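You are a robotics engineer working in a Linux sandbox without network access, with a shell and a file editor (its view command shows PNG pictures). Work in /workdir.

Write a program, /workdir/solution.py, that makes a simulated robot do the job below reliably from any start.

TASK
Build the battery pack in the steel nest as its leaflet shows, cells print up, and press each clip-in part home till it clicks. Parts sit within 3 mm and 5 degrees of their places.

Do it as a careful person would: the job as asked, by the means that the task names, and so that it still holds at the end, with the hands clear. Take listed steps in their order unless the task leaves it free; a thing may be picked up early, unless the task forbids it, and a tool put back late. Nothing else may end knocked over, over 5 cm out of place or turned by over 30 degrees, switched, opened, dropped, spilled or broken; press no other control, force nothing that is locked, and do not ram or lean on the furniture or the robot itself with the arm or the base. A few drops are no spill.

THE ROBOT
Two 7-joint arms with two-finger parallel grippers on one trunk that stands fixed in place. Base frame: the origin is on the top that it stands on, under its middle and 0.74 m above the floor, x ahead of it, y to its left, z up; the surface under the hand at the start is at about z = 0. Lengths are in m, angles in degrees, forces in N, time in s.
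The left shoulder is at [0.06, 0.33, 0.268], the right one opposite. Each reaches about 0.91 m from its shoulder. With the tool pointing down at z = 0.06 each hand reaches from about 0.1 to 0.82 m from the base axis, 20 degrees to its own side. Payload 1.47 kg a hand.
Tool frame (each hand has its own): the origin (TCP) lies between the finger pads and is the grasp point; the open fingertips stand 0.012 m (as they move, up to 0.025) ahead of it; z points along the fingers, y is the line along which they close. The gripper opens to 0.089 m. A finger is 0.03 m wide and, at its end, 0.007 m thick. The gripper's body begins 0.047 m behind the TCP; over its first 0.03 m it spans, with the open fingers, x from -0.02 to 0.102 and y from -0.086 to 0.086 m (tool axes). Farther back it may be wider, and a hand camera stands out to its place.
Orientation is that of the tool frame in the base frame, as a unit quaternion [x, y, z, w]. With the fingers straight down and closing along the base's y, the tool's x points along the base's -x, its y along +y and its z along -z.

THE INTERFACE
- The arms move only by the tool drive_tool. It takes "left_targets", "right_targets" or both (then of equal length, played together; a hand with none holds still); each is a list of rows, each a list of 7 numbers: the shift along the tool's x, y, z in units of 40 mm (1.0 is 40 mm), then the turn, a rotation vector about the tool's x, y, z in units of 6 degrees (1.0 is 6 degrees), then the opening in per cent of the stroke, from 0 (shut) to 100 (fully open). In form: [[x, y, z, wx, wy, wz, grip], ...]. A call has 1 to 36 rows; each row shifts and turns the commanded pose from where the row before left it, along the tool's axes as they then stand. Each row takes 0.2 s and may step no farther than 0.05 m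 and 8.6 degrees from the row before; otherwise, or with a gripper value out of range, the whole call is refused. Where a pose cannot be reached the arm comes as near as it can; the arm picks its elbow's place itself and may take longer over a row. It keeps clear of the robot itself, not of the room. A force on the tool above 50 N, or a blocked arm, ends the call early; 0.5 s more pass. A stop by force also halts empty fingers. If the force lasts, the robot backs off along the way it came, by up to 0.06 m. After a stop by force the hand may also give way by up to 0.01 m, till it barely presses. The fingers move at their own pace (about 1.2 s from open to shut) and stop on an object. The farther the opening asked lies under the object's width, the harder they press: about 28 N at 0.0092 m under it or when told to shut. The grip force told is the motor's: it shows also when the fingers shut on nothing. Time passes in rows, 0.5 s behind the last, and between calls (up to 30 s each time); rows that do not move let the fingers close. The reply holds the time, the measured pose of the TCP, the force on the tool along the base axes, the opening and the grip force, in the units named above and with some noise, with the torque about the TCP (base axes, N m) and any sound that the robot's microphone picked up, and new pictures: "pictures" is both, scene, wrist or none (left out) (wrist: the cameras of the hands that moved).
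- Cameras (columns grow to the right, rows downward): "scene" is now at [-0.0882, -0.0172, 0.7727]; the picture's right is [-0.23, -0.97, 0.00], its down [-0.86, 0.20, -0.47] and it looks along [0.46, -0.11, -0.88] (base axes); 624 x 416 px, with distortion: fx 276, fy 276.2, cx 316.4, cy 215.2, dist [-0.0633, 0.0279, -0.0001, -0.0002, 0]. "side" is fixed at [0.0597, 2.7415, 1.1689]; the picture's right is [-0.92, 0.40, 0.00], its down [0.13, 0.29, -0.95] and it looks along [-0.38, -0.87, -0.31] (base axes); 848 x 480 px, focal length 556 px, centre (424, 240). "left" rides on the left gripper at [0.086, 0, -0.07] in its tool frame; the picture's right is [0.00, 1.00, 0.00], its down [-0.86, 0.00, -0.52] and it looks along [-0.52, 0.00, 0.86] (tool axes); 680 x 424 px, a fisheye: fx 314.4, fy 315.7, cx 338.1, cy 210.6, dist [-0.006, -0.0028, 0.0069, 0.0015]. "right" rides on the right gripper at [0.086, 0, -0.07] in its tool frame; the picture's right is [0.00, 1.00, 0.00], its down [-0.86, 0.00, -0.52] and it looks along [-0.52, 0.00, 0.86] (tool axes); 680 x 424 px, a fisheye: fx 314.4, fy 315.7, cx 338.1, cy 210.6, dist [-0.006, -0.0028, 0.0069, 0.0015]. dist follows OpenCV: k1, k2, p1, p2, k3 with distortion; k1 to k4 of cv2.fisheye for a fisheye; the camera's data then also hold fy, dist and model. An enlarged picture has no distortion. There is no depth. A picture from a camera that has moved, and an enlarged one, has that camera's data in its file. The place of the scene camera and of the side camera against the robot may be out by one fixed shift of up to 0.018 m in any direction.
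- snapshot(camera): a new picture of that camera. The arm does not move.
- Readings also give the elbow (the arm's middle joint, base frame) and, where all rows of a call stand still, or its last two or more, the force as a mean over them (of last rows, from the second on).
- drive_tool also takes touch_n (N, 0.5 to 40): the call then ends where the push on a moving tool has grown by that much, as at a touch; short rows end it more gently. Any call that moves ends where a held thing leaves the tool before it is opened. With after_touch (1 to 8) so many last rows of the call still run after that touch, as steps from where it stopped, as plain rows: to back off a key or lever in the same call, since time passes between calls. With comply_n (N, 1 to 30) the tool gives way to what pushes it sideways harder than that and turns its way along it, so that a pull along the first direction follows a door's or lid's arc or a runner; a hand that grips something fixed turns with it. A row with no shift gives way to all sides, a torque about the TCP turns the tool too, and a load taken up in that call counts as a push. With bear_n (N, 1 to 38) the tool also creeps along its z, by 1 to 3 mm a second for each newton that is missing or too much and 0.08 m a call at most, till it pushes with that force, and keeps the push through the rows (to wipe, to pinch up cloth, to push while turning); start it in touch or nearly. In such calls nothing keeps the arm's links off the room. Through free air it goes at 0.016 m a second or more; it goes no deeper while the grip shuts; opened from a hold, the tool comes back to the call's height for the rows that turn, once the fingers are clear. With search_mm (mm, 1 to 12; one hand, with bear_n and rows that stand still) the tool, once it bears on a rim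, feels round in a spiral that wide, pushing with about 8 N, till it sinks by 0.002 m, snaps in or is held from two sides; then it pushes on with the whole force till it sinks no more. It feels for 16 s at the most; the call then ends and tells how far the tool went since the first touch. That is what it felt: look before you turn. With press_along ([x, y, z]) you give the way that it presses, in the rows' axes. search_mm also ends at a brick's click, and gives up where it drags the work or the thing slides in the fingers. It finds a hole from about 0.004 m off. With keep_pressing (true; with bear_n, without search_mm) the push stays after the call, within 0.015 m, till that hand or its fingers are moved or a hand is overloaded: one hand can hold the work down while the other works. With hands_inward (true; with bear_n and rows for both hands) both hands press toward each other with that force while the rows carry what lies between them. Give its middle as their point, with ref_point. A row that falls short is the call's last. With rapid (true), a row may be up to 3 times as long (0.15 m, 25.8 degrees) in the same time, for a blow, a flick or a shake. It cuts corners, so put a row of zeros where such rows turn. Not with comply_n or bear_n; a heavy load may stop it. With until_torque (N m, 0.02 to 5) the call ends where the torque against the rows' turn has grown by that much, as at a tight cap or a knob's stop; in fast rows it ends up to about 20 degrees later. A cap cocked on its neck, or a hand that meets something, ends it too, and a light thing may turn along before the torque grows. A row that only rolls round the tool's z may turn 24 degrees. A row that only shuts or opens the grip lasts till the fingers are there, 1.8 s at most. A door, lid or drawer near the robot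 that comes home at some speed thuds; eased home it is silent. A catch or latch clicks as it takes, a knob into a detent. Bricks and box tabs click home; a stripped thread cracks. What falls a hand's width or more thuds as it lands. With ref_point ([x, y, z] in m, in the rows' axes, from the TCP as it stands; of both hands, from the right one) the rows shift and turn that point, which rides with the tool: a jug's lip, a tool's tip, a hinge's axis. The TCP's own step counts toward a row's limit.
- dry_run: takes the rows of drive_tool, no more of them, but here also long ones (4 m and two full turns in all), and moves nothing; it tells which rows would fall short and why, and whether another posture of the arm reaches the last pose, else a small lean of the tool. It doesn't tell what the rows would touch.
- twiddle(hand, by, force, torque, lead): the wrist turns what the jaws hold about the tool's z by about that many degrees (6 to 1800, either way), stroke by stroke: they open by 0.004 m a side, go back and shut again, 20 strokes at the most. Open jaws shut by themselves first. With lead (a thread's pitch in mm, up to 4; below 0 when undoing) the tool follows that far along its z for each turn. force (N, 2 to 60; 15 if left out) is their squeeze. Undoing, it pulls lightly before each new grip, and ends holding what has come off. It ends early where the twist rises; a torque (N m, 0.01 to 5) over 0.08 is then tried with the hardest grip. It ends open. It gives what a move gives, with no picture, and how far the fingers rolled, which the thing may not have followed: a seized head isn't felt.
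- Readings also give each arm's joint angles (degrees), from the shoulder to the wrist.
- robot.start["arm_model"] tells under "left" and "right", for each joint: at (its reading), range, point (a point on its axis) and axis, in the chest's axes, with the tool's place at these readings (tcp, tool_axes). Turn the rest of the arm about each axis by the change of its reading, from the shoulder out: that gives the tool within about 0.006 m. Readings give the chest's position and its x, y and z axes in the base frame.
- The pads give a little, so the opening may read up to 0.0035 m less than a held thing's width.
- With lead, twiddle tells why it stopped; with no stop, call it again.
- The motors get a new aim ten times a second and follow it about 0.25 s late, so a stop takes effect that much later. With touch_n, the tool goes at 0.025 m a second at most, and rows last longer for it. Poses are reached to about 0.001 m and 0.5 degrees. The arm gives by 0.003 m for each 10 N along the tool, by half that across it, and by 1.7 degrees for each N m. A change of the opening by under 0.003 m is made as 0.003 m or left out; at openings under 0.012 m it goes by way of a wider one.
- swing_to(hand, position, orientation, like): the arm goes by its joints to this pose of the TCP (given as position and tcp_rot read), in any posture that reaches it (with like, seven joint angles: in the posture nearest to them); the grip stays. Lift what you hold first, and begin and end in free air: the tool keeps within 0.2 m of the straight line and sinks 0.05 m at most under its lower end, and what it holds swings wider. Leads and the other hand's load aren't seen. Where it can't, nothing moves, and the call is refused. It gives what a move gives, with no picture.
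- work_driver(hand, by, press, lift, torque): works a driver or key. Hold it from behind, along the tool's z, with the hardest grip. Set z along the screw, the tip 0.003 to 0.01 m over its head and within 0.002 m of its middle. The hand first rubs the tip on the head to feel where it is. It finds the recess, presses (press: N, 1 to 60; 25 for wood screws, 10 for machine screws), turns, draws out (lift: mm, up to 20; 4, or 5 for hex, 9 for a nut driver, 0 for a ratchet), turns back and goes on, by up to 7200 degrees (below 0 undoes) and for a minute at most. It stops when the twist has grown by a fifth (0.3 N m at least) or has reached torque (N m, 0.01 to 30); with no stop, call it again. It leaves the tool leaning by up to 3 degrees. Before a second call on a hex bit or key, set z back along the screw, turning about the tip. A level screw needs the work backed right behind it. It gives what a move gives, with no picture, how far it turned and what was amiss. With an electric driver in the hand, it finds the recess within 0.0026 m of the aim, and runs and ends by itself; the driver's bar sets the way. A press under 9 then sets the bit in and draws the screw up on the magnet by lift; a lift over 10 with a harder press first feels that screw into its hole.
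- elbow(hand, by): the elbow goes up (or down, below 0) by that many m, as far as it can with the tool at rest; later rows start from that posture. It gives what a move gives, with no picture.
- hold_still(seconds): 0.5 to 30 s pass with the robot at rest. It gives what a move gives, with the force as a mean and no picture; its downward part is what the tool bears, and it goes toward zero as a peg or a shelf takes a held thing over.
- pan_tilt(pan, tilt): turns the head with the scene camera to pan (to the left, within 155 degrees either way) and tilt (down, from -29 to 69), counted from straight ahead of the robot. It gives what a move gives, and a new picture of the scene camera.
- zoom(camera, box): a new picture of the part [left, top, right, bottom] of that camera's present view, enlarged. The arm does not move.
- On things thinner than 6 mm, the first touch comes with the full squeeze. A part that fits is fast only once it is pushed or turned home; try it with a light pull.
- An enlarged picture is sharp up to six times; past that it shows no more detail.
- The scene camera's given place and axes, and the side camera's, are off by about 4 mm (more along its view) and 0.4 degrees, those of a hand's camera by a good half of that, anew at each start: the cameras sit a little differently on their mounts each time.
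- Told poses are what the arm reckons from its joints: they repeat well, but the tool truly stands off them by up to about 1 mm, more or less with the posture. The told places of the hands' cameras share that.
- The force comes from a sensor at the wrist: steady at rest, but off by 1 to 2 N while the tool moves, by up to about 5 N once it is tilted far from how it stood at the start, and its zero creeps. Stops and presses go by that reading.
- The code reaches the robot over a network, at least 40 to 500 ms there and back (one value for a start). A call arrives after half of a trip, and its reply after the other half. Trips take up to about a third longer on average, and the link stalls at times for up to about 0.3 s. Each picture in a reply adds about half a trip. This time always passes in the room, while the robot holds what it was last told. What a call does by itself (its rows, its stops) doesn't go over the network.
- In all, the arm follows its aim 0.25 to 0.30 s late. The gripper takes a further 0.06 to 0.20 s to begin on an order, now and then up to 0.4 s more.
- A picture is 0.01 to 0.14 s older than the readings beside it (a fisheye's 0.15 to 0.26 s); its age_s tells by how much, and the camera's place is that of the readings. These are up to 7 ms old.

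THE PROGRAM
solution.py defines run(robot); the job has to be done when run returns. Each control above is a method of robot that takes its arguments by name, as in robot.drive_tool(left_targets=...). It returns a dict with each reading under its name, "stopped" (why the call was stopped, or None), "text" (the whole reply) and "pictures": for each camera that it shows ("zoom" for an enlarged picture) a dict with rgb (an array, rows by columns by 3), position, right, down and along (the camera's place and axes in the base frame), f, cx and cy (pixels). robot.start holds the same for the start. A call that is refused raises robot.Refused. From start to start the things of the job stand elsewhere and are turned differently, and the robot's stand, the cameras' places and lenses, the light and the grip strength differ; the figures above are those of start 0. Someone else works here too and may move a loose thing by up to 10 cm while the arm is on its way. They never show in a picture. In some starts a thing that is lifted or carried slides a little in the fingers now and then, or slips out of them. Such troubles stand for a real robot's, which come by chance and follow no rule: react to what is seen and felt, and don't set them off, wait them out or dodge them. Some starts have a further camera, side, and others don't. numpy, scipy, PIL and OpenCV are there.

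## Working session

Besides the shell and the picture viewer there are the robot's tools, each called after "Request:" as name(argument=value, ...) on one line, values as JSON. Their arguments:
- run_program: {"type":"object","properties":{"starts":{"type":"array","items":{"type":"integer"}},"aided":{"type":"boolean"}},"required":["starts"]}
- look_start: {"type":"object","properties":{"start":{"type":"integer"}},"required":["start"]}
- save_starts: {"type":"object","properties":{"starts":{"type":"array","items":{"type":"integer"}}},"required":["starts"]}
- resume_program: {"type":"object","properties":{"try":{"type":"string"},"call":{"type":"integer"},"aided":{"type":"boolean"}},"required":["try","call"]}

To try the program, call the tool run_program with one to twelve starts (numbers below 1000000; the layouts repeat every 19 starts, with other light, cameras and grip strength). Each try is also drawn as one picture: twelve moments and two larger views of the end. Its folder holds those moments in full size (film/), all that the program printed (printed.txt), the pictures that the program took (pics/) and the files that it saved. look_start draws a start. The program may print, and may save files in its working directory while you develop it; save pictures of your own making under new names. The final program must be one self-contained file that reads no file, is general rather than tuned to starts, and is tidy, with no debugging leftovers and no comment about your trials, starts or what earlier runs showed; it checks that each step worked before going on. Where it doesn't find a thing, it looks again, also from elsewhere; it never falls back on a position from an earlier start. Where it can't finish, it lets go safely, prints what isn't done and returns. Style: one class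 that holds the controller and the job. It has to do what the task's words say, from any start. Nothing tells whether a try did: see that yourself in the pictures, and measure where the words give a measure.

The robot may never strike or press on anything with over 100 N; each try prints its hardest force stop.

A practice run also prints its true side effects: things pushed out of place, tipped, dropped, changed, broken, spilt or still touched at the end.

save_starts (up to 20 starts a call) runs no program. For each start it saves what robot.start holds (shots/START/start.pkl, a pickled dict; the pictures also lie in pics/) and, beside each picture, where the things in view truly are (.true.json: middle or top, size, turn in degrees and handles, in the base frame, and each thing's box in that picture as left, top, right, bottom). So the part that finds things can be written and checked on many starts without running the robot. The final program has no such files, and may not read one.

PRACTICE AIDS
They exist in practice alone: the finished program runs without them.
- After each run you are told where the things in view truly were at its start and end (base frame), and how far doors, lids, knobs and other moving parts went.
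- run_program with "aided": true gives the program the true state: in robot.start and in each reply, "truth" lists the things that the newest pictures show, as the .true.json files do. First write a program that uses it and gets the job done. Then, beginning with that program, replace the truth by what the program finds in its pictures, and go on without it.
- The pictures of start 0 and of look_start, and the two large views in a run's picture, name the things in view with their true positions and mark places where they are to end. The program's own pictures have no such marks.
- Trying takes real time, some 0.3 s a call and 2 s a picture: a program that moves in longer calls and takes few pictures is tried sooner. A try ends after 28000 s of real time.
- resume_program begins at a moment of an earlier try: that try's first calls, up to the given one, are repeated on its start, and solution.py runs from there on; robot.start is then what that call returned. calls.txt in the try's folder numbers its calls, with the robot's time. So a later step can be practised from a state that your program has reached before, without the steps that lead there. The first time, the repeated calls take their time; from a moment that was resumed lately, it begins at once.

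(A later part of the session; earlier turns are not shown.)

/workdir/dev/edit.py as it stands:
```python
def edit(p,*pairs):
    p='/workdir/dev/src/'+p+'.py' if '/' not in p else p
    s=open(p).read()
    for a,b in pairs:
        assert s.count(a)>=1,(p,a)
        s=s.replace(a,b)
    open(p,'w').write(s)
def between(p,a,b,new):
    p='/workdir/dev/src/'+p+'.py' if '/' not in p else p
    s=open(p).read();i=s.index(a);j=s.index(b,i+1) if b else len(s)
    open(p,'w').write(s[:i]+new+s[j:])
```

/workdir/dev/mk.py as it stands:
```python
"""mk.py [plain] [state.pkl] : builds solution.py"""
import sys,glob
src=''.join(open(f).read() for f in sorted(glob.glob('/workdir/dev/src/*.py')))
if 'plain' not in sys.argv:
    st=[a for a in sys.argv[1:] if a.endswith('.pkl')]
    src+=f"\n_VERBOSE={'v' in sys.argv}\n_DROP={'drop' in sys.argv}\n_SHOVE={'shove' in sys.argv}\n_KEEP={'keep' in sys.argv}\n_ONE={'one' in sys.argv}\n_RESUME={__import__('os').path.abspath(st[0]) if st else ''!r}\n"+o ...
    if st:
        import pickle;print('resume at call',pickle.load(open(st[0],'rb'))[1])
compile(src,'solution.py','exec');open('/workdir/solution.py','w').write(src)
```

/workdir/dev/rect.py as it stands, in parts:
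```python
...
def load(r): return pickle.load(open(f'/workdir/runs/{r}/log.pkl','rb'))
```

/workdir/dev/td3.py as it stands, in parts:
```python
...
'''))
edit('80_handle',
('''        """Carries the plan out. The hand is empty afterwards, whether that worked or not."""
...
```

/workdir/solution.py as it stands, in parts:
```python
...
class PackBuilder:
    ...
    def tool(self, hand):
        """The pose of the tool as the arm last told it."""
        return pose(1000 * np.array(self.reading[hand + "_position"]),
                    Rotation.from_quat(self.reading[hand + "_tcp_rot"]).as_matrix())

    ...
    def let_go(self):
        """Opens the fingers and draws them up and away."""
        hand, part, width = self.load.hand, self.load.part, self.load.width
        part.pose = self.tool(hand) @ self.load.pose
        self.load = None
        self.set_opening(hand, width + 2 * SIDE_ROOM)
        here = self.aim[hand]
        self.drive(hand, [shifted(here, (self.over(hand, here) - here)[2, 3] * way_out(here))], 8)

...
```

Request:
run_program(starts=[148,149,150,151,152,153,154,155,156,157,158,159])

```text
start 148: the program ran to its end; ended at 1917 s after 1026 calls; force stops 0; side effects: none; picture: runs/047_start148/film.png
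truly, at the start (base frame, m): pack chassis middle [0.233, -0.012, 0.023], turned -108.0 degrees; pack cell middle [0.151, -0.473, 0.01], turned -146.0 degrees; spacer pad middle [0.376, -0.352, 0.01], turned -179.0 degrees; pack cell middle [0.299, -0.441, 0.013], turned -90.0 degrees; protection board middle [0.447, -0.44, 0.021], turned -90.0 degrees; tab bridge middle [0.099, -0.583, 0.005], turned -107.0 degrees; terminal block middle [0.426, -0.515, 0.014], turned 163.0 degrees; fuse middle [0.301, -0.511, 0.011], turned -138.0 degrees; pack cover middle [0.428, -0.194, 0.023], turned -115.0 degrees; terminal cap middle [0.301, -0.554, 0.014], turned -85.0 degrees; new anvil middle [0.365, 0.05, 0.019], turned -90.0 degrees; anvil holder middle [0.365, 0.05, 0.005], turned -90.0 degrees; work t-shirt middle [0.134, -0.744, 0.046], its own corners (two of the hem, then the upper outer ends) [[0.092, -0.841, 0.002], [0.11, -0.81, 0.002], [0.174, -0.841, 0.031], [0.16, -0.839, 0.004]], the middle of its top edge [0.156, -0.685, 0.079], 12% lying open; pack kit board middle [0.335, -0.28, 0.008], turned -90.0 degrees; die leaflet middle [0.604, 0.2, 0.133], turned -90.0 degrees; stop bar middle [0.293, 0.2, 0.096], turned -90.0 degrees
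truly, at the end (base frame, m): pack chassis middle [0.271, -0.28, 0.038], turned -90.0 degrees; pack cell middle [0.272, -0.256, 0.051], turned -90.0 degrees; spacer pad middle [0.272, -0.252, 0.043], turned -90.0 degrees; pack cell middle [0.271, -0.255, 0.036], turned -90.0 degrees; protection board middle [0.272, -0.328, 0.039], turned -90.0 degrees; terminal block middle [0.272, -0.336, 0.053], turned -90.0 degrees; fuse middle [0.272, -0.319, 0.047], turned 90.0 degrees; pack cover middle [0.271, -0.28, 0.046], turned -90.0 degrees; terminal cap middle [0.272, -0.336, 0.068], turned -89.0 degrees; work t-shirt middle [0.134, -0.744, 0.046], its own corners (two of the hem, then the upper outer ends) [[0.092, -0.841, 0.002], [0.11, -0.81, 0.002], [0.174, -0.841, 0.031], [0.16, -0.839, 0.004]], the middle of its top edge [0.156, -0.685, 0.079], 12% lying open; folded work t-shirt middle [0.124, -1.029, 0.029], turned -89.0 degrees; folded work t-shirt middle [0.141, -1.024, 0.009], turned -91.0 degrees
The pack is built.

start 149: the program ran to its end; ended at 1277 s after 694 calls; force stops 0; side effects: none; picture: runs/047_start149/film.png
truly, at the start (base frame, m): pack chassis middle [0.246, 0.18, 0.023], turned 47.0 degrees; pack cell middle [0.16, -0.122, 0.01], turned -148.0 degrees; spacer pad middle [0.37, -0.208, 0.018], turned 83.0 degrees; pack cell middle [0.299, -0.241, 0.013], turned -90.0 degrees; protection board middle [0.447, -0.24, 0.021], turned -90.0 degrees; tab bridge middle [0.259, -0.33, 0.013], turned -135.0 degrees; terminal block middle [0.367, -0.33, 0.025], turned -90.0 degrees; fuse middle [0.429, -0.306, 0.011], turned 84.0 degrees; pack cover middle [0.456, -0.034, 0.023], turned -114.0 degrees; terminal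 cap middle [0.422, -0.355, 0.014], turned -25.0 degrees; pack kit board middle [0.335, -0.08, 0.008], turned -90.0 degrees; pack leaflet middle [0.657, -0.148, 0.133], turned -84.0 degrees; assembly nest middle [0.27, -0.08, 0.018], turned -90.0 degrees; new anvil middle [0.365, 0.25, 0.019], turned -90.0 degrees; anvil holder middle [0.365, 0.25, 0.005], turned -90.0 degrees; work t-shirt middle [0.134, -0.544, 0.046], its own corners (two of the hem, then the upper outer ends) [[0.092, -0.641, 0.002], [0.11, -0.61, 0.002], [0.174, -0.641, 0.031], [0.16, -0.639, 0.004]], the middle of its top edge [0.156, -0.485, 0.079], 12% lying open
truly, at the end (base frame, m): pack chassis middle [0.272, -0.079, 0.038], turned -90.0 degrees; pack cell middle [0.272, -0.053, 0.051], turned -90.0 degrees; spacer pad middle [0.272, -0.05, 0.043], turned 90.0 degrees; pack cell middle [0.272, -0.054, 0.036], turned -90.0 degrees; protection board middle [0.272, -0.127, 0.039], turned -90.0 degrees; tab bridge middle [0.272, -0.101, 0.043], turned -89.0 degrees; terminal block middle [0.272, -0.135, 0.053], turned -90.0 degrees; fuse middle [0.272, -0.118, 0.047], turned 90.0 degrees; pack cover middle [0.272, -0.079, 0.046], turned -90.0 degrees; terminal cap middle [0.272, -0.135, 0.068], turned 90.0 degrees; folded work t-shirt middle [0.124, -0.829, 0.029], turned -89.0 degrees; work t-shirt middle [0.134, -0.544, 0.046], its own corners (two of the hem, then the upper outer ends) [[0.092, -0.641, 0.002], [0.11, -0.61, 0.002], [0.174, -0.641, 0.031], [0.16, -0.639, 0.004]], the middle of its top edge [0.156, -0.485, 0.079], 12% lying open; folded work t-shirt middle [0.141, -0.824, 0.009], turned -91.0 degrees; stop bar middle [0.293, 0.4, 0.096], turned -90.0 degrees; upper die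 shoe middle [0.287, 0.4, 0.073], turned -90.0 degrees; knurled nut middle [0.242, 0.4, 0.055], turned -90.0 degrees
The pack is built.

start 150: the program ran to its end; ended at 2035 s after 1097 calls; force stops 0; side effects: none; picture: runs/047_start150/film.png
truly, at the start (base frame, m): pack chassis middle [0.177, -0.005, 0.022], turned 33.0 degrees; pack cell middle [0.108, -0.468, 0.005], turned -131.0 degrees; spacer pad middle [0.433, -0.265, 0.01], turned 45.0 degrees; pack cell middle [0.299, -0.341, 0.013], turned -90.0 degrees; protection board middle [0.447, -0.34, 0.021], turned -90.0 degrees; tab bridge middle [0.062, -0.221, 0.005], turned 30.0 degrees; terminal block middle [0.313, -0.406, 0.014], turned -156.0 degrees; fuse middle [0.398, -0.463, 0.009], turned -90.0 degrees; pack cover middle [0.34, 0.025, 0.023], turned -90.0 degrees; terminal cap middle [0.34, -0.469, 0.011], turned -117.0 degrees; pack leaflet middle [0.626, -0.202, 0.133], turned -93.0 degrees; pack kit board middle [0.335, -0.18, 0.008], turned -90.0 degrees; assembly nest middle [0.27, -0.18, 0.018], turned -90.0 degrees; new anvil middle [0.365, 0.15, 0.019], turned -90.0 degrees; anvil holder middle [0.365, 0.15, 0.005], turned -90.0 degrees; work t-shirt middle [0.134, -0.644, 0.046], its own corners (two of the hem, then the upper outer ends) [[0.092, -0.741, 0.002], [0.11, -0.71, 0.002], [0.173, -0.741, 0.031], [0.16, -0.739, 0.004]], the middle of its top edge [0.156, -0.585, 0.079], 12% lying open
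truly, at the end (base frame, m): pack chassis middle [0.272, -0.179, 0.038], turned -90.0 degrees; pack cell middle [0.271, -0.155, 0.051], turned -90.0 degrees; spacer pad middle [0.272, -0.151, 0.043], turned 90.0 degrees; pack cell middle [0.271, -0.154, 0.036], turned -90.0 degrees; protection board middle [0.272, -0.227, 0.039], turned -90.0 degrees; terminal block middle [0.272, -0.235, 0.053], turned -90.0 degrees; fuse middle [0.272, -0.218, 0.047], turned 90.0 degrees; pack cover middle [0.272, -0.179, 0.046], turned -90.0 degrees; terminal cap middle [0.272, -0.235, 0.068], turned 91.0 degrees; work t-shirt middle [0.134, -0.644, 0.046], its own corners (two of the hem, then the upper outer ends) [[0.092, -0.741, 0.002], [0.11, -0.71, 0.002], [0.173, -0.741, 0.031], [0.16, -0.739, 0.004]], the middle of its top edge [0.156, -0.585, 0.079], 12% lying open; folded work t-shirt middle [0.124, -0.929, 0.029], turned -89.0 degrees; folded work t-shirt middle [0.141, -0.924, 0.009], turned -91.0 degrees
The pack is built.

start 151: the program ran to its end; ended at 1346 s after 753 calls; force stops 0; side effects: none; picture: runs/047_start151/film.png
truly, at the start (base frame, m): pack chassis middle [0.293, -0.074, 0.023], turned 9.0 degrees; pack cell middle [0.197, -0.456, 0.013], turned -57.0 degrees; spacer pad middle [0.431, -0.149, 0.01], turned 161.0 degrees; pack cell middle [0.299, -0.441, 0.013], turned -90.0 degrees; protection board middle [0.447, -0.44, 0.021], turned -90.0 degrees; tab bridge middle [0.062, -0.479, 0.005], turned 96.0 degrees; terminal block middle [0.178, -0.304, 0.011], turned -179.0 degrees; fuse middle [0.326, -0.56, 0.011], turned -109.0 degrees; pack cover middle [0.404, -0.31, 0.023], turned 49.0 degrees; terminal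 cap middle [0.418, -0.556, 0.014], turned -44.0 degrees; work t-shirt middle [0.134, -0.744, 0.046], its own corners (two of the hem, then the upper outer ends) [[0.092, -0.841, 0.002], [0.11, -0.81, 0.002], [0.173, -0.841, 0.031], [0.16, -0.839, 0.004]], the middle of its top edge [0.156, -0.685, 0.079], 12% lying open; new anvil middle [0.365, 0.05, 0.019], turned -90.0 degrees; anvil holder middle [0.365, 0.05, 0.005], turned -90.0 degrees; die leaflet middle [0.604, 0.2, 0.133], turned -90.0 degrees; stop bar middle [0.293, 0.2, 0.096], turned -90.0 degrees; pack leaflet middle [0.61, -0.283, 0.133], turned -91.0 degrees
truly, at the end (base frame, m): pack chassis middle [0.271, -0.28, 0.038], turned -90.0 degrees; pack cell middle [0.272, -0.254, 0.051], turned -90.0 degrees; spacer pad middle [0.272, -0.252, 0.043], turned 90.0 degrees; pack cell middle [0.272, -0.255, 0.036], turned -90.0 degrees; protection board middle [0.272, -0.328, 0.039], turned -90.0 degrees; terminal block middle [0.272, -0.336, 0.052], turned -90.0 degrees; fuse middle [0.272, -0.319, 0.047], turned 90.0 degrees; pack cover middle [0.271, -0.28, 0.046], turned -90.0 degrees; terminal cap middle [0.272, -0.336, 0.068], turned -90.0 degrees; work t-shirt middle [0.134, -0.744, 0.046], its own corners (two of the hem, then the upper outer ends) [[0.092, -0.841, 0.002], [0.11, -0.81, 0.002], [0.173, -0.841, 0.03], [0.16, -0.839, 0.004]], the middle of its top edge [0.156, -0.685, 0.079], 12% lying open; folded work t-shirt middle [0.124, -1.029, 0.029], turned -89.0 degrees; folded work t-shirt middle [0.141, -1.024, 0.009], turned -91.0 degrees
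The pack is built.

start 152: the program ran to its end; ended at 2258 s after 1158 calls; force stops 0; side effects: none; picture: runs/047_start152/film.png
truly, at the start (base frame, m): pack chassis middle [0.26, 0.115, 0.023], turned -90.0 degrees; pack cell middle [0.242, -0.384, 0.009], turned -169.0 degrees; spacer pad middle [0.379, -0.159, 0.01], turned -165.0 degrees; pack cell middle [0.299, -0.241, 0.013], turned -90.0 degrees; protection board middle [0.447, -0.24, 0.021], turned -90.0 degrees; tab bridge middle [0.127, -0.209, 0.005], turned 111.0 degrees; terminal block middle [0.324, -0.327, 0.014], turned 154.0 degrees; fuse middle [0.411, -0.355, 0.011], turned -96.0 degrees; pack cover middle [0.437, 0.092, 0.023], turned 149.0 degrees; terminal cap middle [0.447, -0.315, 0.014], turned 17.0 degrees; pack kit board middle [0.335, -0.08, 0.008], turned -90.0 degrees; assembly nest middle [0.27, -0.08, 0.018], turned -90.0 degrees; new anvil middle [0.365, 0.25, 0.019], turned -90.0 degrees; pack leaflet middle [0.643, -0.128, 0.133], turned -86.0 degrees; anvil holder middle [0.365, 0.25, 0.005], turned -90.0 degrees; stop bar middle [0.293, 0.4, 0.096], turned -90.0 degrees
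truly, at the end (base frame, m): pack chassis middle [0.271, -0.079, 0.038], turned -90.0 degrees; pack cell middle [0.272, -0.053, 0.036], turned -90.0 degrees; spacer pad middle [0.271, -0.05, 0.043], turned -90.0 degrees; pack cell middle [0.272, -0.053, 0.051], turned -90.0 degrees; protection board middle [0.271, -0.127, 0.039], turned -90.0 degrees; tab bridge middle [0.271, -0.101, 0.043], turned -90.0 degrees; terminal block middle [0.271, -0.135, 0.053], turned 90.0 degrees; fuse middle [0.271, -0.117, 0.047], turned 89.0 degrees; pack cover middle [0.271, -0.079, 0.046], turned -90.0 degrees; terminal cap middle [0.271, -0.135, 0.068], turned 90.0 degrees; folded work t-shirt middle [0.124, -0.829, 0.029], turned -89.0 degrees; work t-shirt middle [0.134, -0.544, 0.046], its own corners (two of the hem, then the upper outer ends) [[0.092, -0.641, 0.002], [0.11, -0.61, 0.002], [0.174, -0.641, 0.031], [0.16, -0.639, 0.004]], the middle of its top edge [0.156, -0.485, 0.079], 12% lying open; folded work t-shirt middle [0.141, -0.824, 0.009], turned -91.0 degrees; stop bar middle [0.293, 0.4, 0.096], turned -90.0 degrees; upper die shoe middle [0.287, 0.4, 0.073], turned -90.0 degrees; knurled nut middle [0.242, 0.4, 0.055], turned -90.0 degrees
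The pack is built.

start 153: the program ran to its end; ended at 1580 s after 840 calls; force stops 0; side effects: none; picture: runs/047_start153/film.png
truly, at the start (base frame, m): pack chassis middle [0.217, 0.191, 0.023], turned -117.0 degrees; pack cell middle [0.143, -0.141, 0.005], turned -84.0 degrees; spacer pad middle [0.384, -0.214, 0.018], turned -84.0 degrees; pack cell middle [0.299, -0.241, 0.013], turned -90.0 degrees; protection board middle [0.447, -0.24, 0.021], turned -90.0 degrees; tab bridge middle [0.245, -0.277, 0.013], turned -71.0 degrees; terminal block middle [0.388, -0.368, 0.012], turned -90.0 degrees; fuse middle [0.346, -0.305, 0.011], turned 43.0 degrees; pack cover middle [0.451, 0.055, 0.023], turned 80.0 degrees; terminal cap middle [0.5, -0.35, 0.01], turned 121.0 degrees; pack leaflet middle [0.648, -0.05, 0.133], turned -88.0 degrees; pack kit board middle [0.335, -0.08, 0.008], turned -90.0 degrees; assembly nest middle [0.27, -0.08, 0.018], turned -90.0 degrees; new anvil middle [0.365, 0.25, 0.019], turned -90.0 degrees; anvil holder middle [0.365, 0.25, 0.005], turned -90.0 degrees; work t-shirt middle [0.134, -0.544, 0.046], its own corners (two of the hem, then the upper outer ends) [[0.092, -0.641, 0.002], [0.11, -0.61, 0.002], [0.173, -0.641, 0.031], [0.16, -0.639, 0.004]], the middle of its top edge [0.156, -0.485, 0.079], 12% lying open
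truly, at the end (base frame, m): pack chassis middle [0.271, -0.079, 0.038], turned -90.0 degrees; pack cell middle [0.272, -0.054, 0.051], turned -90.0 degrees; spacer pad middle [0.272, -0.051, 0.043], turned -90.0 degrees; pack cell middle [0.272, -0.054, 0.036], turned -90.0 degrees; protection board middle [0.271, -0.127, 0.039], turned -90.0 degrees; tab bridge middle [0.271, -0.101, 0.043], turned -90.0 degrees; terminal block middle [0.271, -0.135, 0.053], turned 90.0 degrees; fuse middle [0.271, -0.118, 0.047], turned -90.0 degrees; pack cover middle [0.271, -0.079, 0.046], turned -90.0 degrees; terminal cap middle [0.271, -0.135, 0.068], turned -90.0 degrees; folded work t-shirt middle [0.124, -0.829, 0.029], turned -89.0 degrees; work t-shirt middle [0.134, -0.544, 0.046], its own corners (two of the hem, then the upper outer ends) [[0.092, -0.641, 0.002], [0.11, -0.61, 0.002], [0.173, -0.641, 0.031], [0.16, -0.639, 0.004]], the middle of its top edge [0.156, -0.485, 0.079], 12% lying open; folded work t-shirt middle [0.141, -0.824, 0.009], turned -91.0 degrees; stop bar middle [0.293, 0.4, 0.096], turned -90.0 degrees; upper die shoe middle [0.287, 0.4, 0.073], turned -90.0 degrees; knurled nut middle [0.242, 0.4, 0.055], turned -90.0 degrees
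The pack is built.

start 154: the program ran to its end; ended at 2142 s after 1036 calls; force stops 0; side effects: none; picture: runs/047_start154/film.png
truly, at the start (base frame, m): pack chassis middle [0.239, 0.192, 0.023], turned 119.0 degrees; pack cell middle [0.111, -0.16, 0.005], turned 85.0 degrees; spacer pad middle [0.452, -0.081, 0.01], turned 10.0 degrees; pack cell middle [0.299, -0.241, 0.013], turned -90.0 degrees; protection board middle [0.447, -0.24, 0.021], turned -90.0 degrees; tab bridge middle [0.246, -0.348, 0.013], turned -129.0 degrees; terminal block middle [0.48, -0.329, 0.014], turned -4.0 degrees; fuse middle [0.203, -0.11, 0.011], turned 167.0 degrees; pack cover middle [0.451, 0.104, 0.023], turned -90.0 degrees; terminal cap middle [0.44, -0.33, 0.014], turned -90.0 degrees; new anvil middle [0.365, 0.25, 0.019], turned -90.0 degrees; anvil holder middle [0.365, 0.25, 0.005], turned -90.0 degrees; pack kit board middle [0.335, -0.08, 0.008], turned -90.0 degrees; assembly nest middle [0.27, -0.08, 0.018], turned -90.0 degrees; pack leaflet middle [0.646, -0.163, 0.133], turned -92.0 degrees; stop bar middle [0.293, 0.4, 0.096], turned -90.0 degrees
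truly, at the end (base frame, m): pack chassis middle [0.271, -0.079, 0.038], turned -90.0 degrees; pack cell middle [0.271, -0.054, 0.036], turned -90.0 degrees; spacer pad middle [0.271, -0.051, 0.043], turned -90.0 degrees; pack cell middle [0.271, -0.054, 0.051], turned -91.0 degrees; protection board middle [0.271, -0.127, 0.039], turned -90.0 degrees; tab bridge middle [0.271, -0.101, 0.043], turned -89.0 degrees; terminal block middle [0.271, -0.135, 0.053], turned -90.0 degrees; fuse middle [0.272, -0.118, 0.047], turned -90.0 degrees; pack cover middle [0.271, -0.079, 0.046], turned -90.0 degrees; terminal cap middle [0.271, -0.135, 0.068], turned -90.0 degrees; folded work t-shirt middle [0.124, -0.829, 0.029], turned -89.0 degrees; work t-shirt middle [0.134, -0.544, 0.046], its own corners (two of the hem, then the upper outer ends) [[0.092, -0.641, 0.002], [0.11, -0.61, 0.002], [0.174, -0.641, 0.031], [0.16, -0.639, 0.004]], the middle of its top edge [0.156, -0.485, 0.079], 12% lying open; folded work t-shirt middle [0.141, -0.824, 0.009], turned -91.0 degrees; stop bar middle [0.293, 0.4, 0.096], turned -90.0 degrees; upper die shoe middle [0.287, 0.4, 0.073], turned -90.0 degrees; knurled nut middle [0.242, 0.4, 0.055], turned -90.0 degrees
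The pack is built.

start 155: the program ran to its end; ended at 1629 s after 832 calls; force stops 0; side effects: none; picture: runs/047_start155/film.png
truly, at the start (base frame, m): pack chassis middle [0.191, 0.074, 0.023], turned 165.0 degrees; pack cell middle [0.112, -0.194, 0.005], turned -110.0 degrees; spacer pad middle [0.353, -0.285, 0.015], turned 58.0 degrees; pack cell middle [0.299, -0.291, 0.013], turned -90.0 degrees; protection board middle [0.447, -0.29, 0.021], turned -90.0 degrees; tab bridge middle [0.232, -0.301, 0.013], turned -174.0 degrees; terminal block middle [0.453, -0.36, 0.014], turned -162.0 degrees; fuse middle [0.191, -0.162, 0.011], turned -159.0 degrees; pack cover middle [0.442, -0.153, 0.023], turned 148.0 degrees; terminal cap middle [0.409, -0.396, 0.014], turned -174.0 degrees; pack kit board middle [0.335, -0.13, 0.008], turned -90.0 degrees; assembly nest middle [0.27, -0.13, 0.018], turned -90.0 degrees; pack leaflet middle [0.659, -0.136, 0.133], turned -92.0 degrees; new anvil middle [0.365, 0.2, 0.019], turned -90.0 degrees; work t-shirt middle [0.134, -0.594, 0.046], its own corners (two of the hem, then the upper outer ends) [[0.092, -0.691, 0.002], [0.11, -0.66, 0.002], [0.173, -0.691, 0.031], [0.16, -0.689, 0.004]], the middle of its top edge [0.156, -0.535, 0.079], 12% lying open; anvil holder middle [0.365, 0.2, 0.005], turned -90.0 degrees
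truly, at the end (base frame, m): pack chassis middle [0.271, -0.129, 0.038], turned -90.0 degrees; pack cell middle [0.271, -0.104, 0.051], turned -90.0 degrees; spacer pad middle [0.272, -0.102, 0.043], turned 90.0 degrees; pack cell middle [0.272, -0.104, 0.036], turned -90.0 degrees; protection board middle [0.271, -0.177, 0.039], turned -90.0 degrees; tab bridge middle [0.271, -0.151, 0.043], turned -90.0 degrees; terminal block middle [0.271, -0.185, 0.053], turned 90.0 degrees; fuse middle [0.271, -0.168, 0.047], turned 90.0 degrees; pack cover middle [0.271, -0.129, 0.046], turned -90.0 degrees; terminal cap middle [0.271, -0.185, 0.068], turned -90.0 degrees; work t-shirt middle [0.134, -0.594, 0.046], its own corners (two of the hem, then the upper outer ends) [[0.092, -0.691, 0.002], [0.11, -0.66, 0.002], [0.173, -0.691, 0.031], [0.16, -0.689, 0.004]], the middle of its top edge [0.156, -0.535, 0.079], 12% lying open; folded work t-shirt middle [0.124, -0.879, 0.029], turned -89.0 degrees; folded work t-shirt middle [0.141, -0.874, 0.009], turned -91.0 degrees
The pack is built.

start 156: the program ran to its end; ended at 1306 s after 739 calls; force stops 0; side effects: none; picture: runs/047_start156/film.png
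truly, at the start (base frame, m): pack chassis middle [0.176, 0.112, 0.022], turned -46.0 degrees; pack cell middle [0.159, -0.115, 0.01], turned 160.0 degrees; spacer pad middle [0.448, -0.074, 0.01], turned -79.0 degrees; pack cell middle [0.299, -0.241, 0.013], turned -90.0 degrees; protection board middle [0.447, -0.24, 0.021], turned -90.0 degrees; tab bridge middle [0.224, -0.244, 0.013], turned -141.0 degrees; terminal block middle [0.367, -0.33, 0.025], turned -90.0 degrees; fuse middle [0.496, -0.322, 0.003], turned 86.0 degrees; pack cover middle [0.382, 0.068, 0.023], turned 165.0 degrees; terminal cap middle [0.419, -0.337, 0.014], turned 25.0 degrees; work t-shirt middle [0.134, -0.544, 0.046], its own corners (two of the hem, then the upper outer ends) [[0.092, -0.641, 0.002], [0.11, -0.61, 0.002], [0.173, -0.641, 0.031], [0.16, -0.639, 0.004]], the middle of its top edge [0.156, -0.485, 0.079], 12% lying open; folded work t-shirt middle [0.124, -0.829, 0.029], turned -89.0 degrees; folded work t-shirt middle [0.141, -0.824, 0.009], turned -91.0 degrees; new anvil middle [0.365, 0.25, 0.019], turned -90.0 degrees; pack kit board middle [0.335, -0.08, 0.008], turned -90.0 degrees; assembly nest middle [0.27, -0.08, 0.018], turned -90.0 degrees
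truly, at the end (base frame, m): pack chassis middle [0.271, -0.079, 0.038], turned -90.0 degrees; pack cell middle [0.271, -0.054, 0.051], turned -90.0 degrees; spacer pad middle [0.272, -0.051, 0.043], turned -90.0 degrees; pack cell middle [0.271, -0.054, 0.036], turned -90.0 degrees; protection board middle [0.271, -0.127, 0.039], turned -90.0 degrees; tab bridge middle [0.271, -0.101, 0.043], turned -90.0 degrees; terminal block middle [0.271, -0.135, 0.053], turned -90.0 degrees; fuse middle [0.271, -0.118, 0.047], turned 90.0 degrees; pack cover middle [0.271, -0.079, 0.046], turned -90.0 degrees; terminal cap middle [0.271, -0.135, 0.068], turned 91.0 degrees; folded work t-shirt middle [0.124, -0.829, 0.029], turned -89.0 degrees; work t-shirt middle [0.134, -0.544, 0.046], its own corners (two of the hem, then the upper outer ends) [[0.092, -0.641, 0.002], [0.11, -0.61, 0.002], [0.173, -0.641, 0.031], [0.16, -0.639, 0.004]], the middle of its top edge [0.156, -0.485, 0.079], 12% lying open; folded work t-shirt middle [0.141, -0.824, 0.009], turned -91.0 degrees; stop bar middle [0.293, 0.4, 0.096], turned -90.0 degrees; upper die shoe middle [0.287, 0.4, 0.073], turned -90.0 degrees; knurled nut middle [0.242, 0.4, 0.055], turned -90.0 degrees
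The pack is built.

start 157: the program ran to its end; ended at 1348 s after 789 calls; force stops 0; side effects: none; picture: runs/047_start157/film.png
truly, at the start (base frame, m): pack chassis middle [0.207, -0.088, 0.023], turned 46.0 degrees; pack cell middle [0.17, -0.458, 0.011], turned -169.0 degrees; spacer pad middle [0.404, -0.217, 0.01], turned 93.0 degrees; pack cell middle [0.299, -0.441, 0.013], turned -90.0 degrees; protection board middle [0.447, -0.44, 0.021], turned -90.0 degrees; tab bridge middle [0.073, -0.489, 0.005], turned 173.0 degrees; terminal block middle [0.371, -0.565, 0.012], turned -90.0 degrees; fuse middle [0.304, -0.547, 0.011], turned -96.0 degrees; pack cover middle [0.385, -0.071, 0.023], turned -23.0 degrees; terminal cap middle [0.495, -0.526, 0.01], turned 152.0 degrees; work t-shirt middle [0.134, -0.744, 0.046], its own corners (two of the hem, then the upper outer ends) [[0.092, -0.841, 0.002], [0.11, -0.81, 0.002], [0.173, -0.841, 0.031], [0.16, -0.839, 0.004]], the middle of its top edge [0.156, -0.685, 0.079], 12% lying open; new anvil middle [0.365, 0.05, 0.019], turned -90.0 degrees; anvil holder middle [0.365, 0.05, 0.005], turned -90.0 degrees; pack leaflet middle [0.62, -0.25, 0.133], turned -89.0 degrees; die leaflet middle [0.604, 0.2, 0.133], turned -90.0 degrees; stop bar middle [0.293, 0.2, 0.096], turned -90.0 degrees
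truly, at the end (base frame, m): pack chassis middle [0.271, -0.279, 0.038], turned -90.0 degrees; pack cell middle [0.271, -0.254, 0.051], turned -90.0 degrees; spacer pad middle [0.272, -0.252, 0.043], turned 90.0 degrees; pack cell middle [0.271, -0.254, 0.036], turned -90.0 degrees; protection board middle [0.271, -0.327, 0.039], turned -90.0 degrees; terminal block middle [0.271, -0.335, 0.053], turned -90.0 degrees; pack cover middle [0.271, -0.279, 0.046], turned -90.0 degrees; terminal cap middle [0.271, -0.335, 0.068], turned 90.0 degrees; work t-shirt middle [0.134, -0.744, 0.046], its own corners (two of the hem, then the upper outer ends) [[0.092, -0.841, 0.002], [0.11, -0.81, 0.002], [0.173, -0.841, 0.031], [0.16, -0.839, 0.004]], the middle of its top edge [0.156, -0.685, 0.079], 12% lying open; folded work t-shirt middle [0.124, -1.029, 0.029], turned -89.0 degrees; folded work t-shirt middle [0.141, -1.024, 0.009], turned -91.0 degrees
The pack is built.

start 158: the program ran to its end; ended at 1596 s after 899 calls; force stops 0; side effects: none; picture: runs/047_start158/film.png
truly, at the start (base frame, m): pack chassis middle [0.164, 0.087, 0.023], turned 77.0 degrees; pack cell middle [0.165, -0.26, 0.013], turned -15.0 degrees; spacer pad middle [0.38, -0.221, 0.01], turned 89.0 degrees; pack cell middle [0.296, -0.426, 0.01], turned -170.0 degrees; protection board middle [0.397, -0.29, 0.021], turned -90.0 degrees; tab bridge middle [0.14, -0.392, 0.013], turned 168.0 degrees; terminal block middle [0.379, -0.421, 0.011], turned -90.0 degrees; fuse middle [0.278, -0.371, 0.011], turned -142.0 degrees; pack cover middle [0.332, -0.017, 0.023], turned -91.0 degrees; terminal cap middle [0.426, -0.417, 0.011], turned -40.0 degrees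; pack leaflet middle [0.582, -0.202, 0.133], turned -87.0 degrees; work t-shirt middle [0.084, -0.594, 0.046], its own corners (two of the hem, then the upper outer ends) [[0.042, -0.691, 0.002], [0.06, -0.66, 0.002], [0.123, -0.691, 0.031], [0.11, -0.689, 0.004]], the middle of its top edge [0.106, -0.535, 0.079], 12% lying open; pack kit board middle [0.285, -0.13, 0.008], turned -90.0 degrees; folded work t-shirt middle [0.074, -0.879, 0.029], turned -89.0 degrees; folded work t-shirt middle [0.091, -0.874, 0.009], turned -91.0 degrees; assembly nest middle [0.22, -0.13, 0.018], turned -90.0 degrees
truly, at the end (base frame, m): pack chassis middle [0.221, -0.129, 0.038], turned -90.0 degrees; pack cell middle [0.222, -0.105, 0.051], turned -90.0 degrees; spacer pad middle [0.221, -0.102, 0.043], turned 90.0 degrees; pack cell middle [0.221, -0.104, 0.036], turned -90.0 degrees; protection board middle [0.221, -0.177, 0.039], turned -90.0 degrees; terminal block middle [0.221, -0.185, 0.053], turned 91.0 degrees; fuse middle [0.221, -0.168, 0.047], turned 90.0 degrees; pack cover middle [0.221, -0.129, 0.046], turned -90.0 degrees; terminal cap middle [0.221, -0.185, 0.068], turned -89.0 degrees; work t-shirt middle [0.086, -0.589, 0.041], its own corners (two of the hem, then the upper outer ends) [[0.042, -0.691, 0.002], [0.06, -0.66, 0.002], [0.129, -0.69, 0.036], [0.11, -0.689, 0.004]], the middle of its top edge [0.109, -0.52, 0.046], 14% lying open; folded work t-shirt middle [0.074, -0.879, 0.029], turned -89.0 degrees; folded work t-shirt middle [0.091, -0.874, 0.009], turned -91.0 degrees; burnt anvil middle [0.335, 0.47, 0.014], turned -90.0 degrees; stop bar middle [0.243, 0.35, 0.096], turned -90.0 degrees; upper die shoe middle [0.237, 0.35, 0.073],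 turned -90.0 degrees
The pack is built.

start 159: the program ran to its end; ended at 1850 s after 1067 calls; force stops 0; side effects: none; picture: runs/047_start159/film.png
truly, at the start (base frame, m): pack chassis middle [0.2, 0.113, 0.023], turned -112.0 degrees; pack cell middle [0.136, -0.211, 0.005], turned 169.0 degrees; spacer pad middle [0.365, -0.196, 0.016], turned -53.0 degrees; pack cell middle [0.299, -0.241, 0.013], turned -90.0 degrees; protection board middle [0.447, -0.24, 0.021], turned -90.0 degrees; tab bridge middle [0.195, -0.313, 0.013], turned 178.0 degrees; terminal block middle [0.462, -0.367, 0.012], turned -90.0 degrees; fuse middle [0.319, -0.336, 0.011], turned 68.0 degrees; pack cover middle [0.45, 0.033, 0.023], turned -72.0 degrees; terminal cap middle [0.494, -0.319, 0.01], turned -152.0 degrees; new anvil middle [0.365, 0.25, 0.019], turned -90.0 degrees; anvil holder middle [0.365, 0.25, 0.005], turned -90.0 degrees; pack kit board middle [0.335, -0.08, 0.008], turned -90.0 degrees; pack leaflet middle [0.645, -0.127, 0.133], turned -87.0 degrees; assembly nest middle [0.27, -0.08, 0.018], turned -90.0 degrees; die leaflet middle [0.604, 0.4, 0.133], turned -90.0 degrees
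truly, at the end (base frame, m): pack chassis middle [0.271, -0.079, 0.038], turned -90.0 degrees; pack cell middle [0.271, -0.053, 0.051], turned -90.0 degrees; spacer pad middle [0.271, -0.051, 0.043], turned -90.0 degrees; pack cell middle [0.271, -0.054, 0.036], turned -90.0 degrees; protection board middle [0.271, -0.127, 0.039], turned -90.0 degrees; tab bridge middle [0.271, -0.101, 0.043], turned -90.0 degrees; terminal block middle [0.271, -0.135, 0.053], turned -90.0 degrees; fuse middle [0.271, -0.118, 0.047], turned 90.0 degrees; pack cover middle [0.271, -0.079, 0.046], turned -90.0 degrees; terminal cap middle [0.271, -0.135, 0.068], turned 90.0 degrees; folded work t-shirt middle [0.124, -0.829, 0.029], turned -89.0 degrees; work t-shirt middle [0.134, -0.544, 0.046], its own corners (two of the hem, then the upper outer ends) [[0.092, -0.641, 0.002], [0.11, -0.61, 0.002], [0.174, -0.641, 0.031], [0.16, -0.639, 0.004]], the middle of its top edge [0.156, -0.485, 0.079], 12% lying open; folded work t-shirt middle [0.141, -0.824, 0.009], turned -91.0 degrees; stop bar middle [0.293, 0.4, 0.096], turned -90.0 degrees; upper die shoe middle [0.287, 0.4, 0.073], turned -90.0 degrees; knurled nut middle [0.242, 0.4, 0.055], turned -90.0 degrees
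The pack is built.
```

```bash
cd /workdir/dev; md5sum ../solution.py final_047.py; cat lastopen.py; python lastopen.py 047_start148 047_start150 047_start151 047_start157 047_start158 047_start149
```

```text
7a1e858f757ac64ff95353671a17a538  ../solution.py
7a1e858f757ac64ff95353671a17a538  final_047.py
"""The last close-up of each run that shows the open pack (blue cell and red fuse)."""
import sys,glob,cv2,numpy as np
tiles=[]
for run in sys.argv[1:]:
    d=glob.glob(f'/workdir/runs/{run}*')[0]; best=None
    for f in sorted(glob.glob(d+'/pics/*_zoom.png'),key=lambda f:int(f.split('/')[-1].split('_')[0]))[-70:]:
        im=cv2.imread(f); h,s,v=cv2.split(cv2.cvtColor(im,cv2.COLOR_BGR2HSV)); n=h.size
        mid=np.zeros_like(h,bool); mid[h.shape[0]//5:-h.shape[0]//5,h.shape[1]//5:-h.shape[1]//5]=1
        green=((h>45)&(h<95)&(s>60)).sum()/n; red=(((h<8)|(h>168))&(s>100)&mid).sum()/n; yellow=((h>17)&(h<32)&(s>140)).sum()/n
        if green>.001 and red>.001 and yellow<.08 and (((h>98)&(h<118)&(s>140)).sum()>.01*n): best=f
    im=cv2.imread(best); im=cv2.resize(im,(440,440)); cv2.putText(im,run[-3:]+' '+best.split('/')[-1][:3],(4,20),0,.7,(0,0,255),2); tiles.append(im)
while len(tiles)%4: tiles.append(np.zeros_like(tiles[0]))
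cv2.imwrite('a.png',np.vstack([np.hstack(tiles[k:k+4]) for k in range(0,len(tiles),4)]))
```

```bash
cd /workdir/dev; python lastopen.py 047_start148 047_start149 047_start150 047_start151 047_start152 047_start153 047_start154 047_start155 047_start156 047_start157 047_start158 047_start159
```

```text
(no output)
```

View /workdir/dev/a.png

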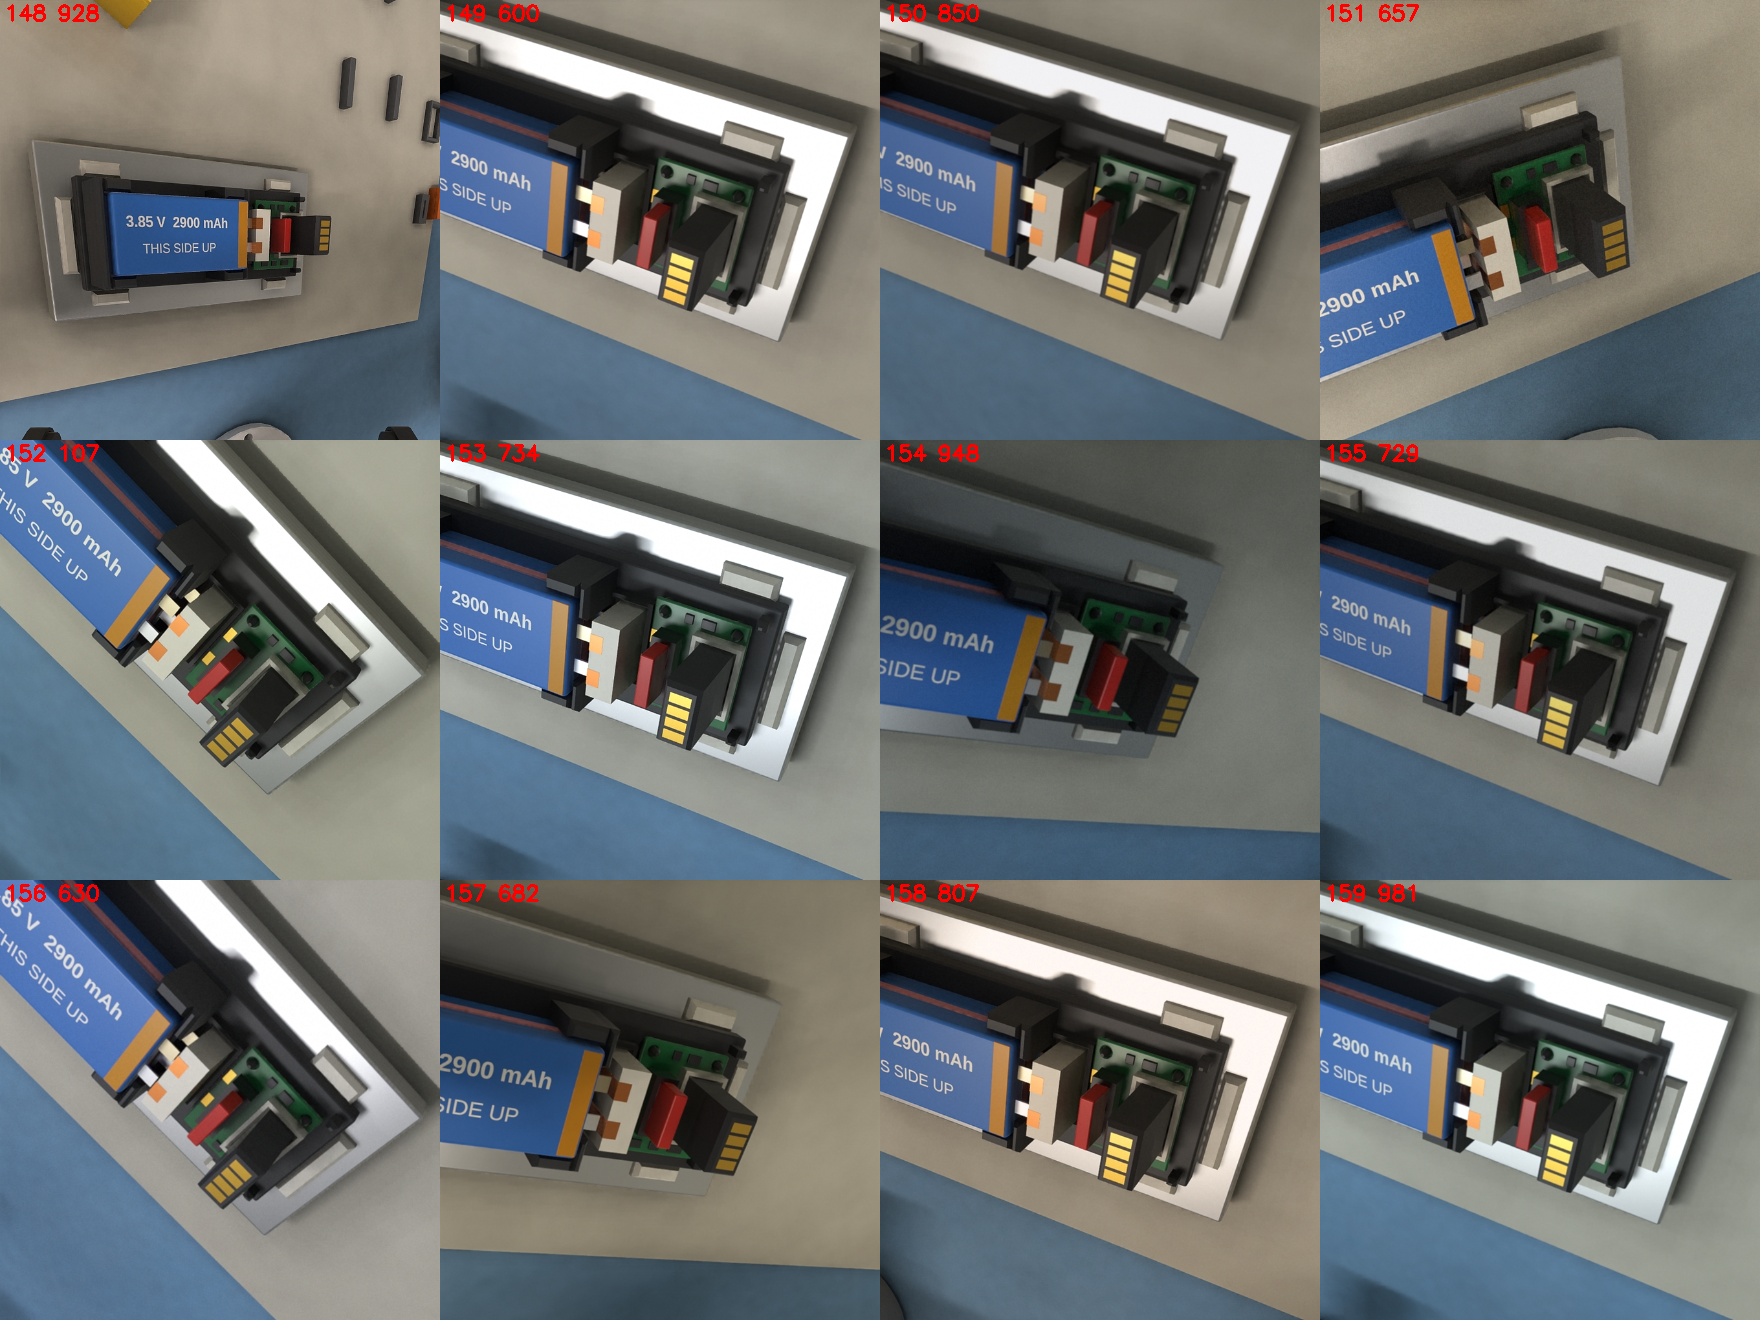

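```bash
cd /workdir/runs; ls 047_start158; head -5 047_start158/calls.txt | cut -c1-250; for d in 047_start*; do echo -n "$d: "; echo "thud $(grep -ci thud $d/calls.txt) left $(grep -ci 'left the\|leaves\|slip' $d/calls.txt) stop $(grep -ci stop $d/calls.txt)"; done; cat 047_start158/printed.txt
```

```text
calls.txt
film
film.png
pics
printed.txt
solution.py
1 0.8 s dry_run
2 8.6 s drive_tool
3 9.7 s hold_still
4 9.7 s zoom
5 10.0 s dry_run
047_start148: thud 0 left 0 stop 0
047_start149: thud 0 left 0 stop 0
047_start150: thud 0 left 0 stop 0
047_start151: thud 0 left 0 stop 0
047_start152: thud 0 left 0 stop 0
047_start153: thud 0 left 0 stop 0
047_start154: thud 0 left 0 stop 0
047_start155: thud 0 left 0 stop 0
047_start156: thud 0 left 0 stop 0
047_start157: thud 0 left 0 stop 0
047_start158: thud 0 left 0 stop 0
047_start159: thud 0 left 0 stop 0
The pack is built.
```

View /workdir/runs/047_start158/film.png

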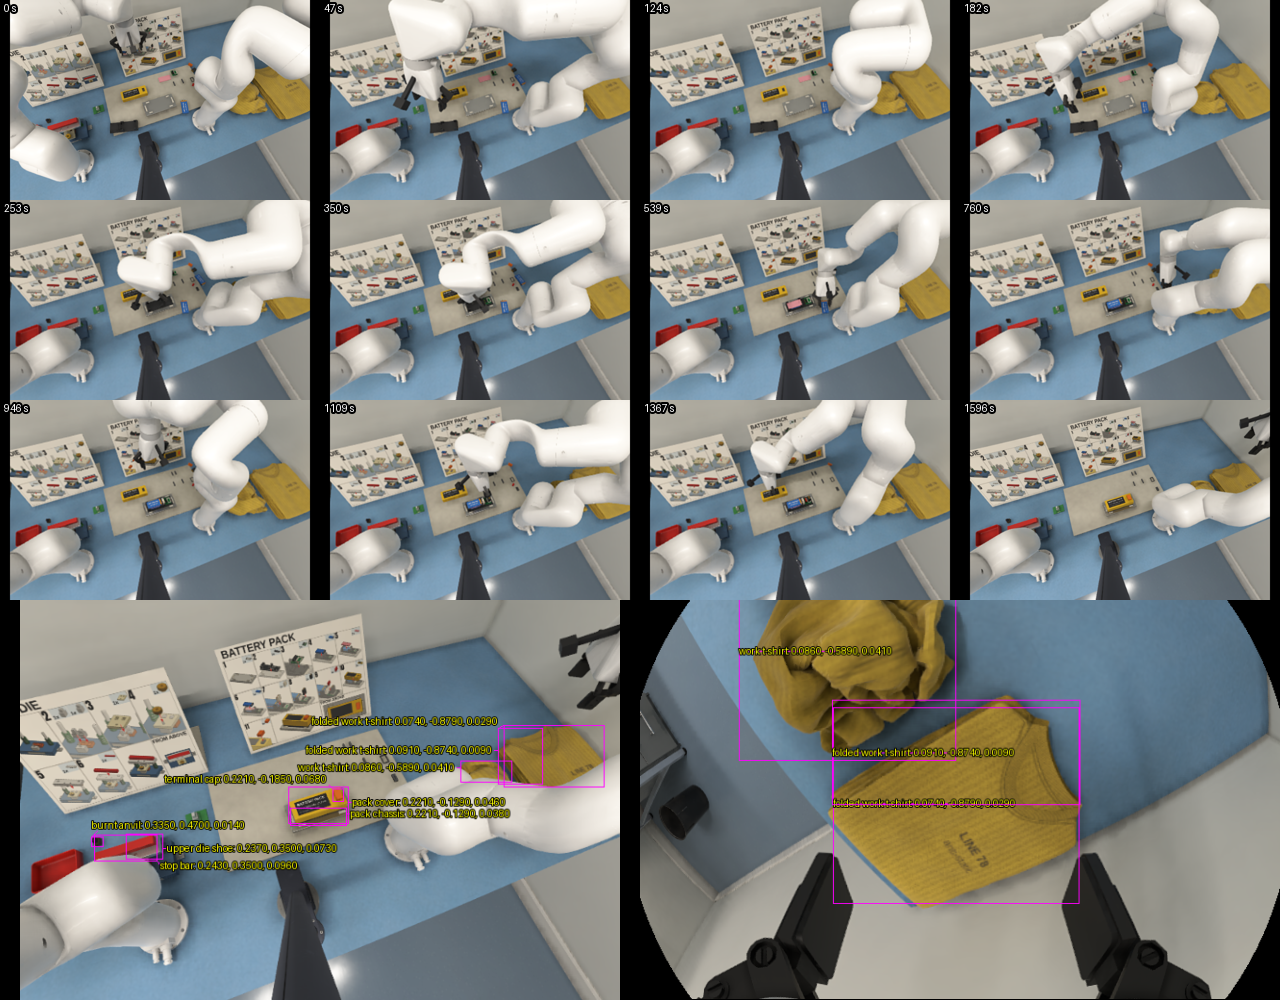

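```bash
cd /workdir/dev; python - <<'EOF'
from edit import *
edit('80_handle',('''        else:
            part.pose = self.tool(hand) @ self.load.pose
            part.last_seen''','''        else:
            print(f"The {part.kind} has slipped out of the fingers.")
            part.pose = self.tool(hand) @ self.load.pose
            part.last_seen'''))
EOF
python mk.py plain; diff final_047.py ../solution.py; awk 'length>120' ../solution.py | wc -l
grep -n -i "open(\|pickle\|truth\|trial\|debug\|TODO\|print(" ../solution.py | cut -c1-150; grep -n "^class \|^def run" ../solution.py; cp ../solution.py final_048.py; rm -rf src_048; cp -r src src_048
```

```text
1756a1757
>             print(f"The {part.kind} has slipped out of the fingers.")
0
738:            todo = np.flatnonzero(cost > 1.0)
739:            if len(todo):
740:                joints, trial = self.solve(hand, goals[todo], seed + np.outer(bearing[todo], np.eye(7)[0]))
741:                better = trial < cost[todo]
742:                best[todo[better]], cost[todo[better]] = joints[better], trial[better]
1757:            print(f"The {part.kind} has slipped out of the fingers.")
1949:                print("Stopped:", trouble)
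1953:        print("Not done: " + ", ".join(left) if left else "The pack is built.")
639:class PackBuilder:
1956:def run(robot):
```

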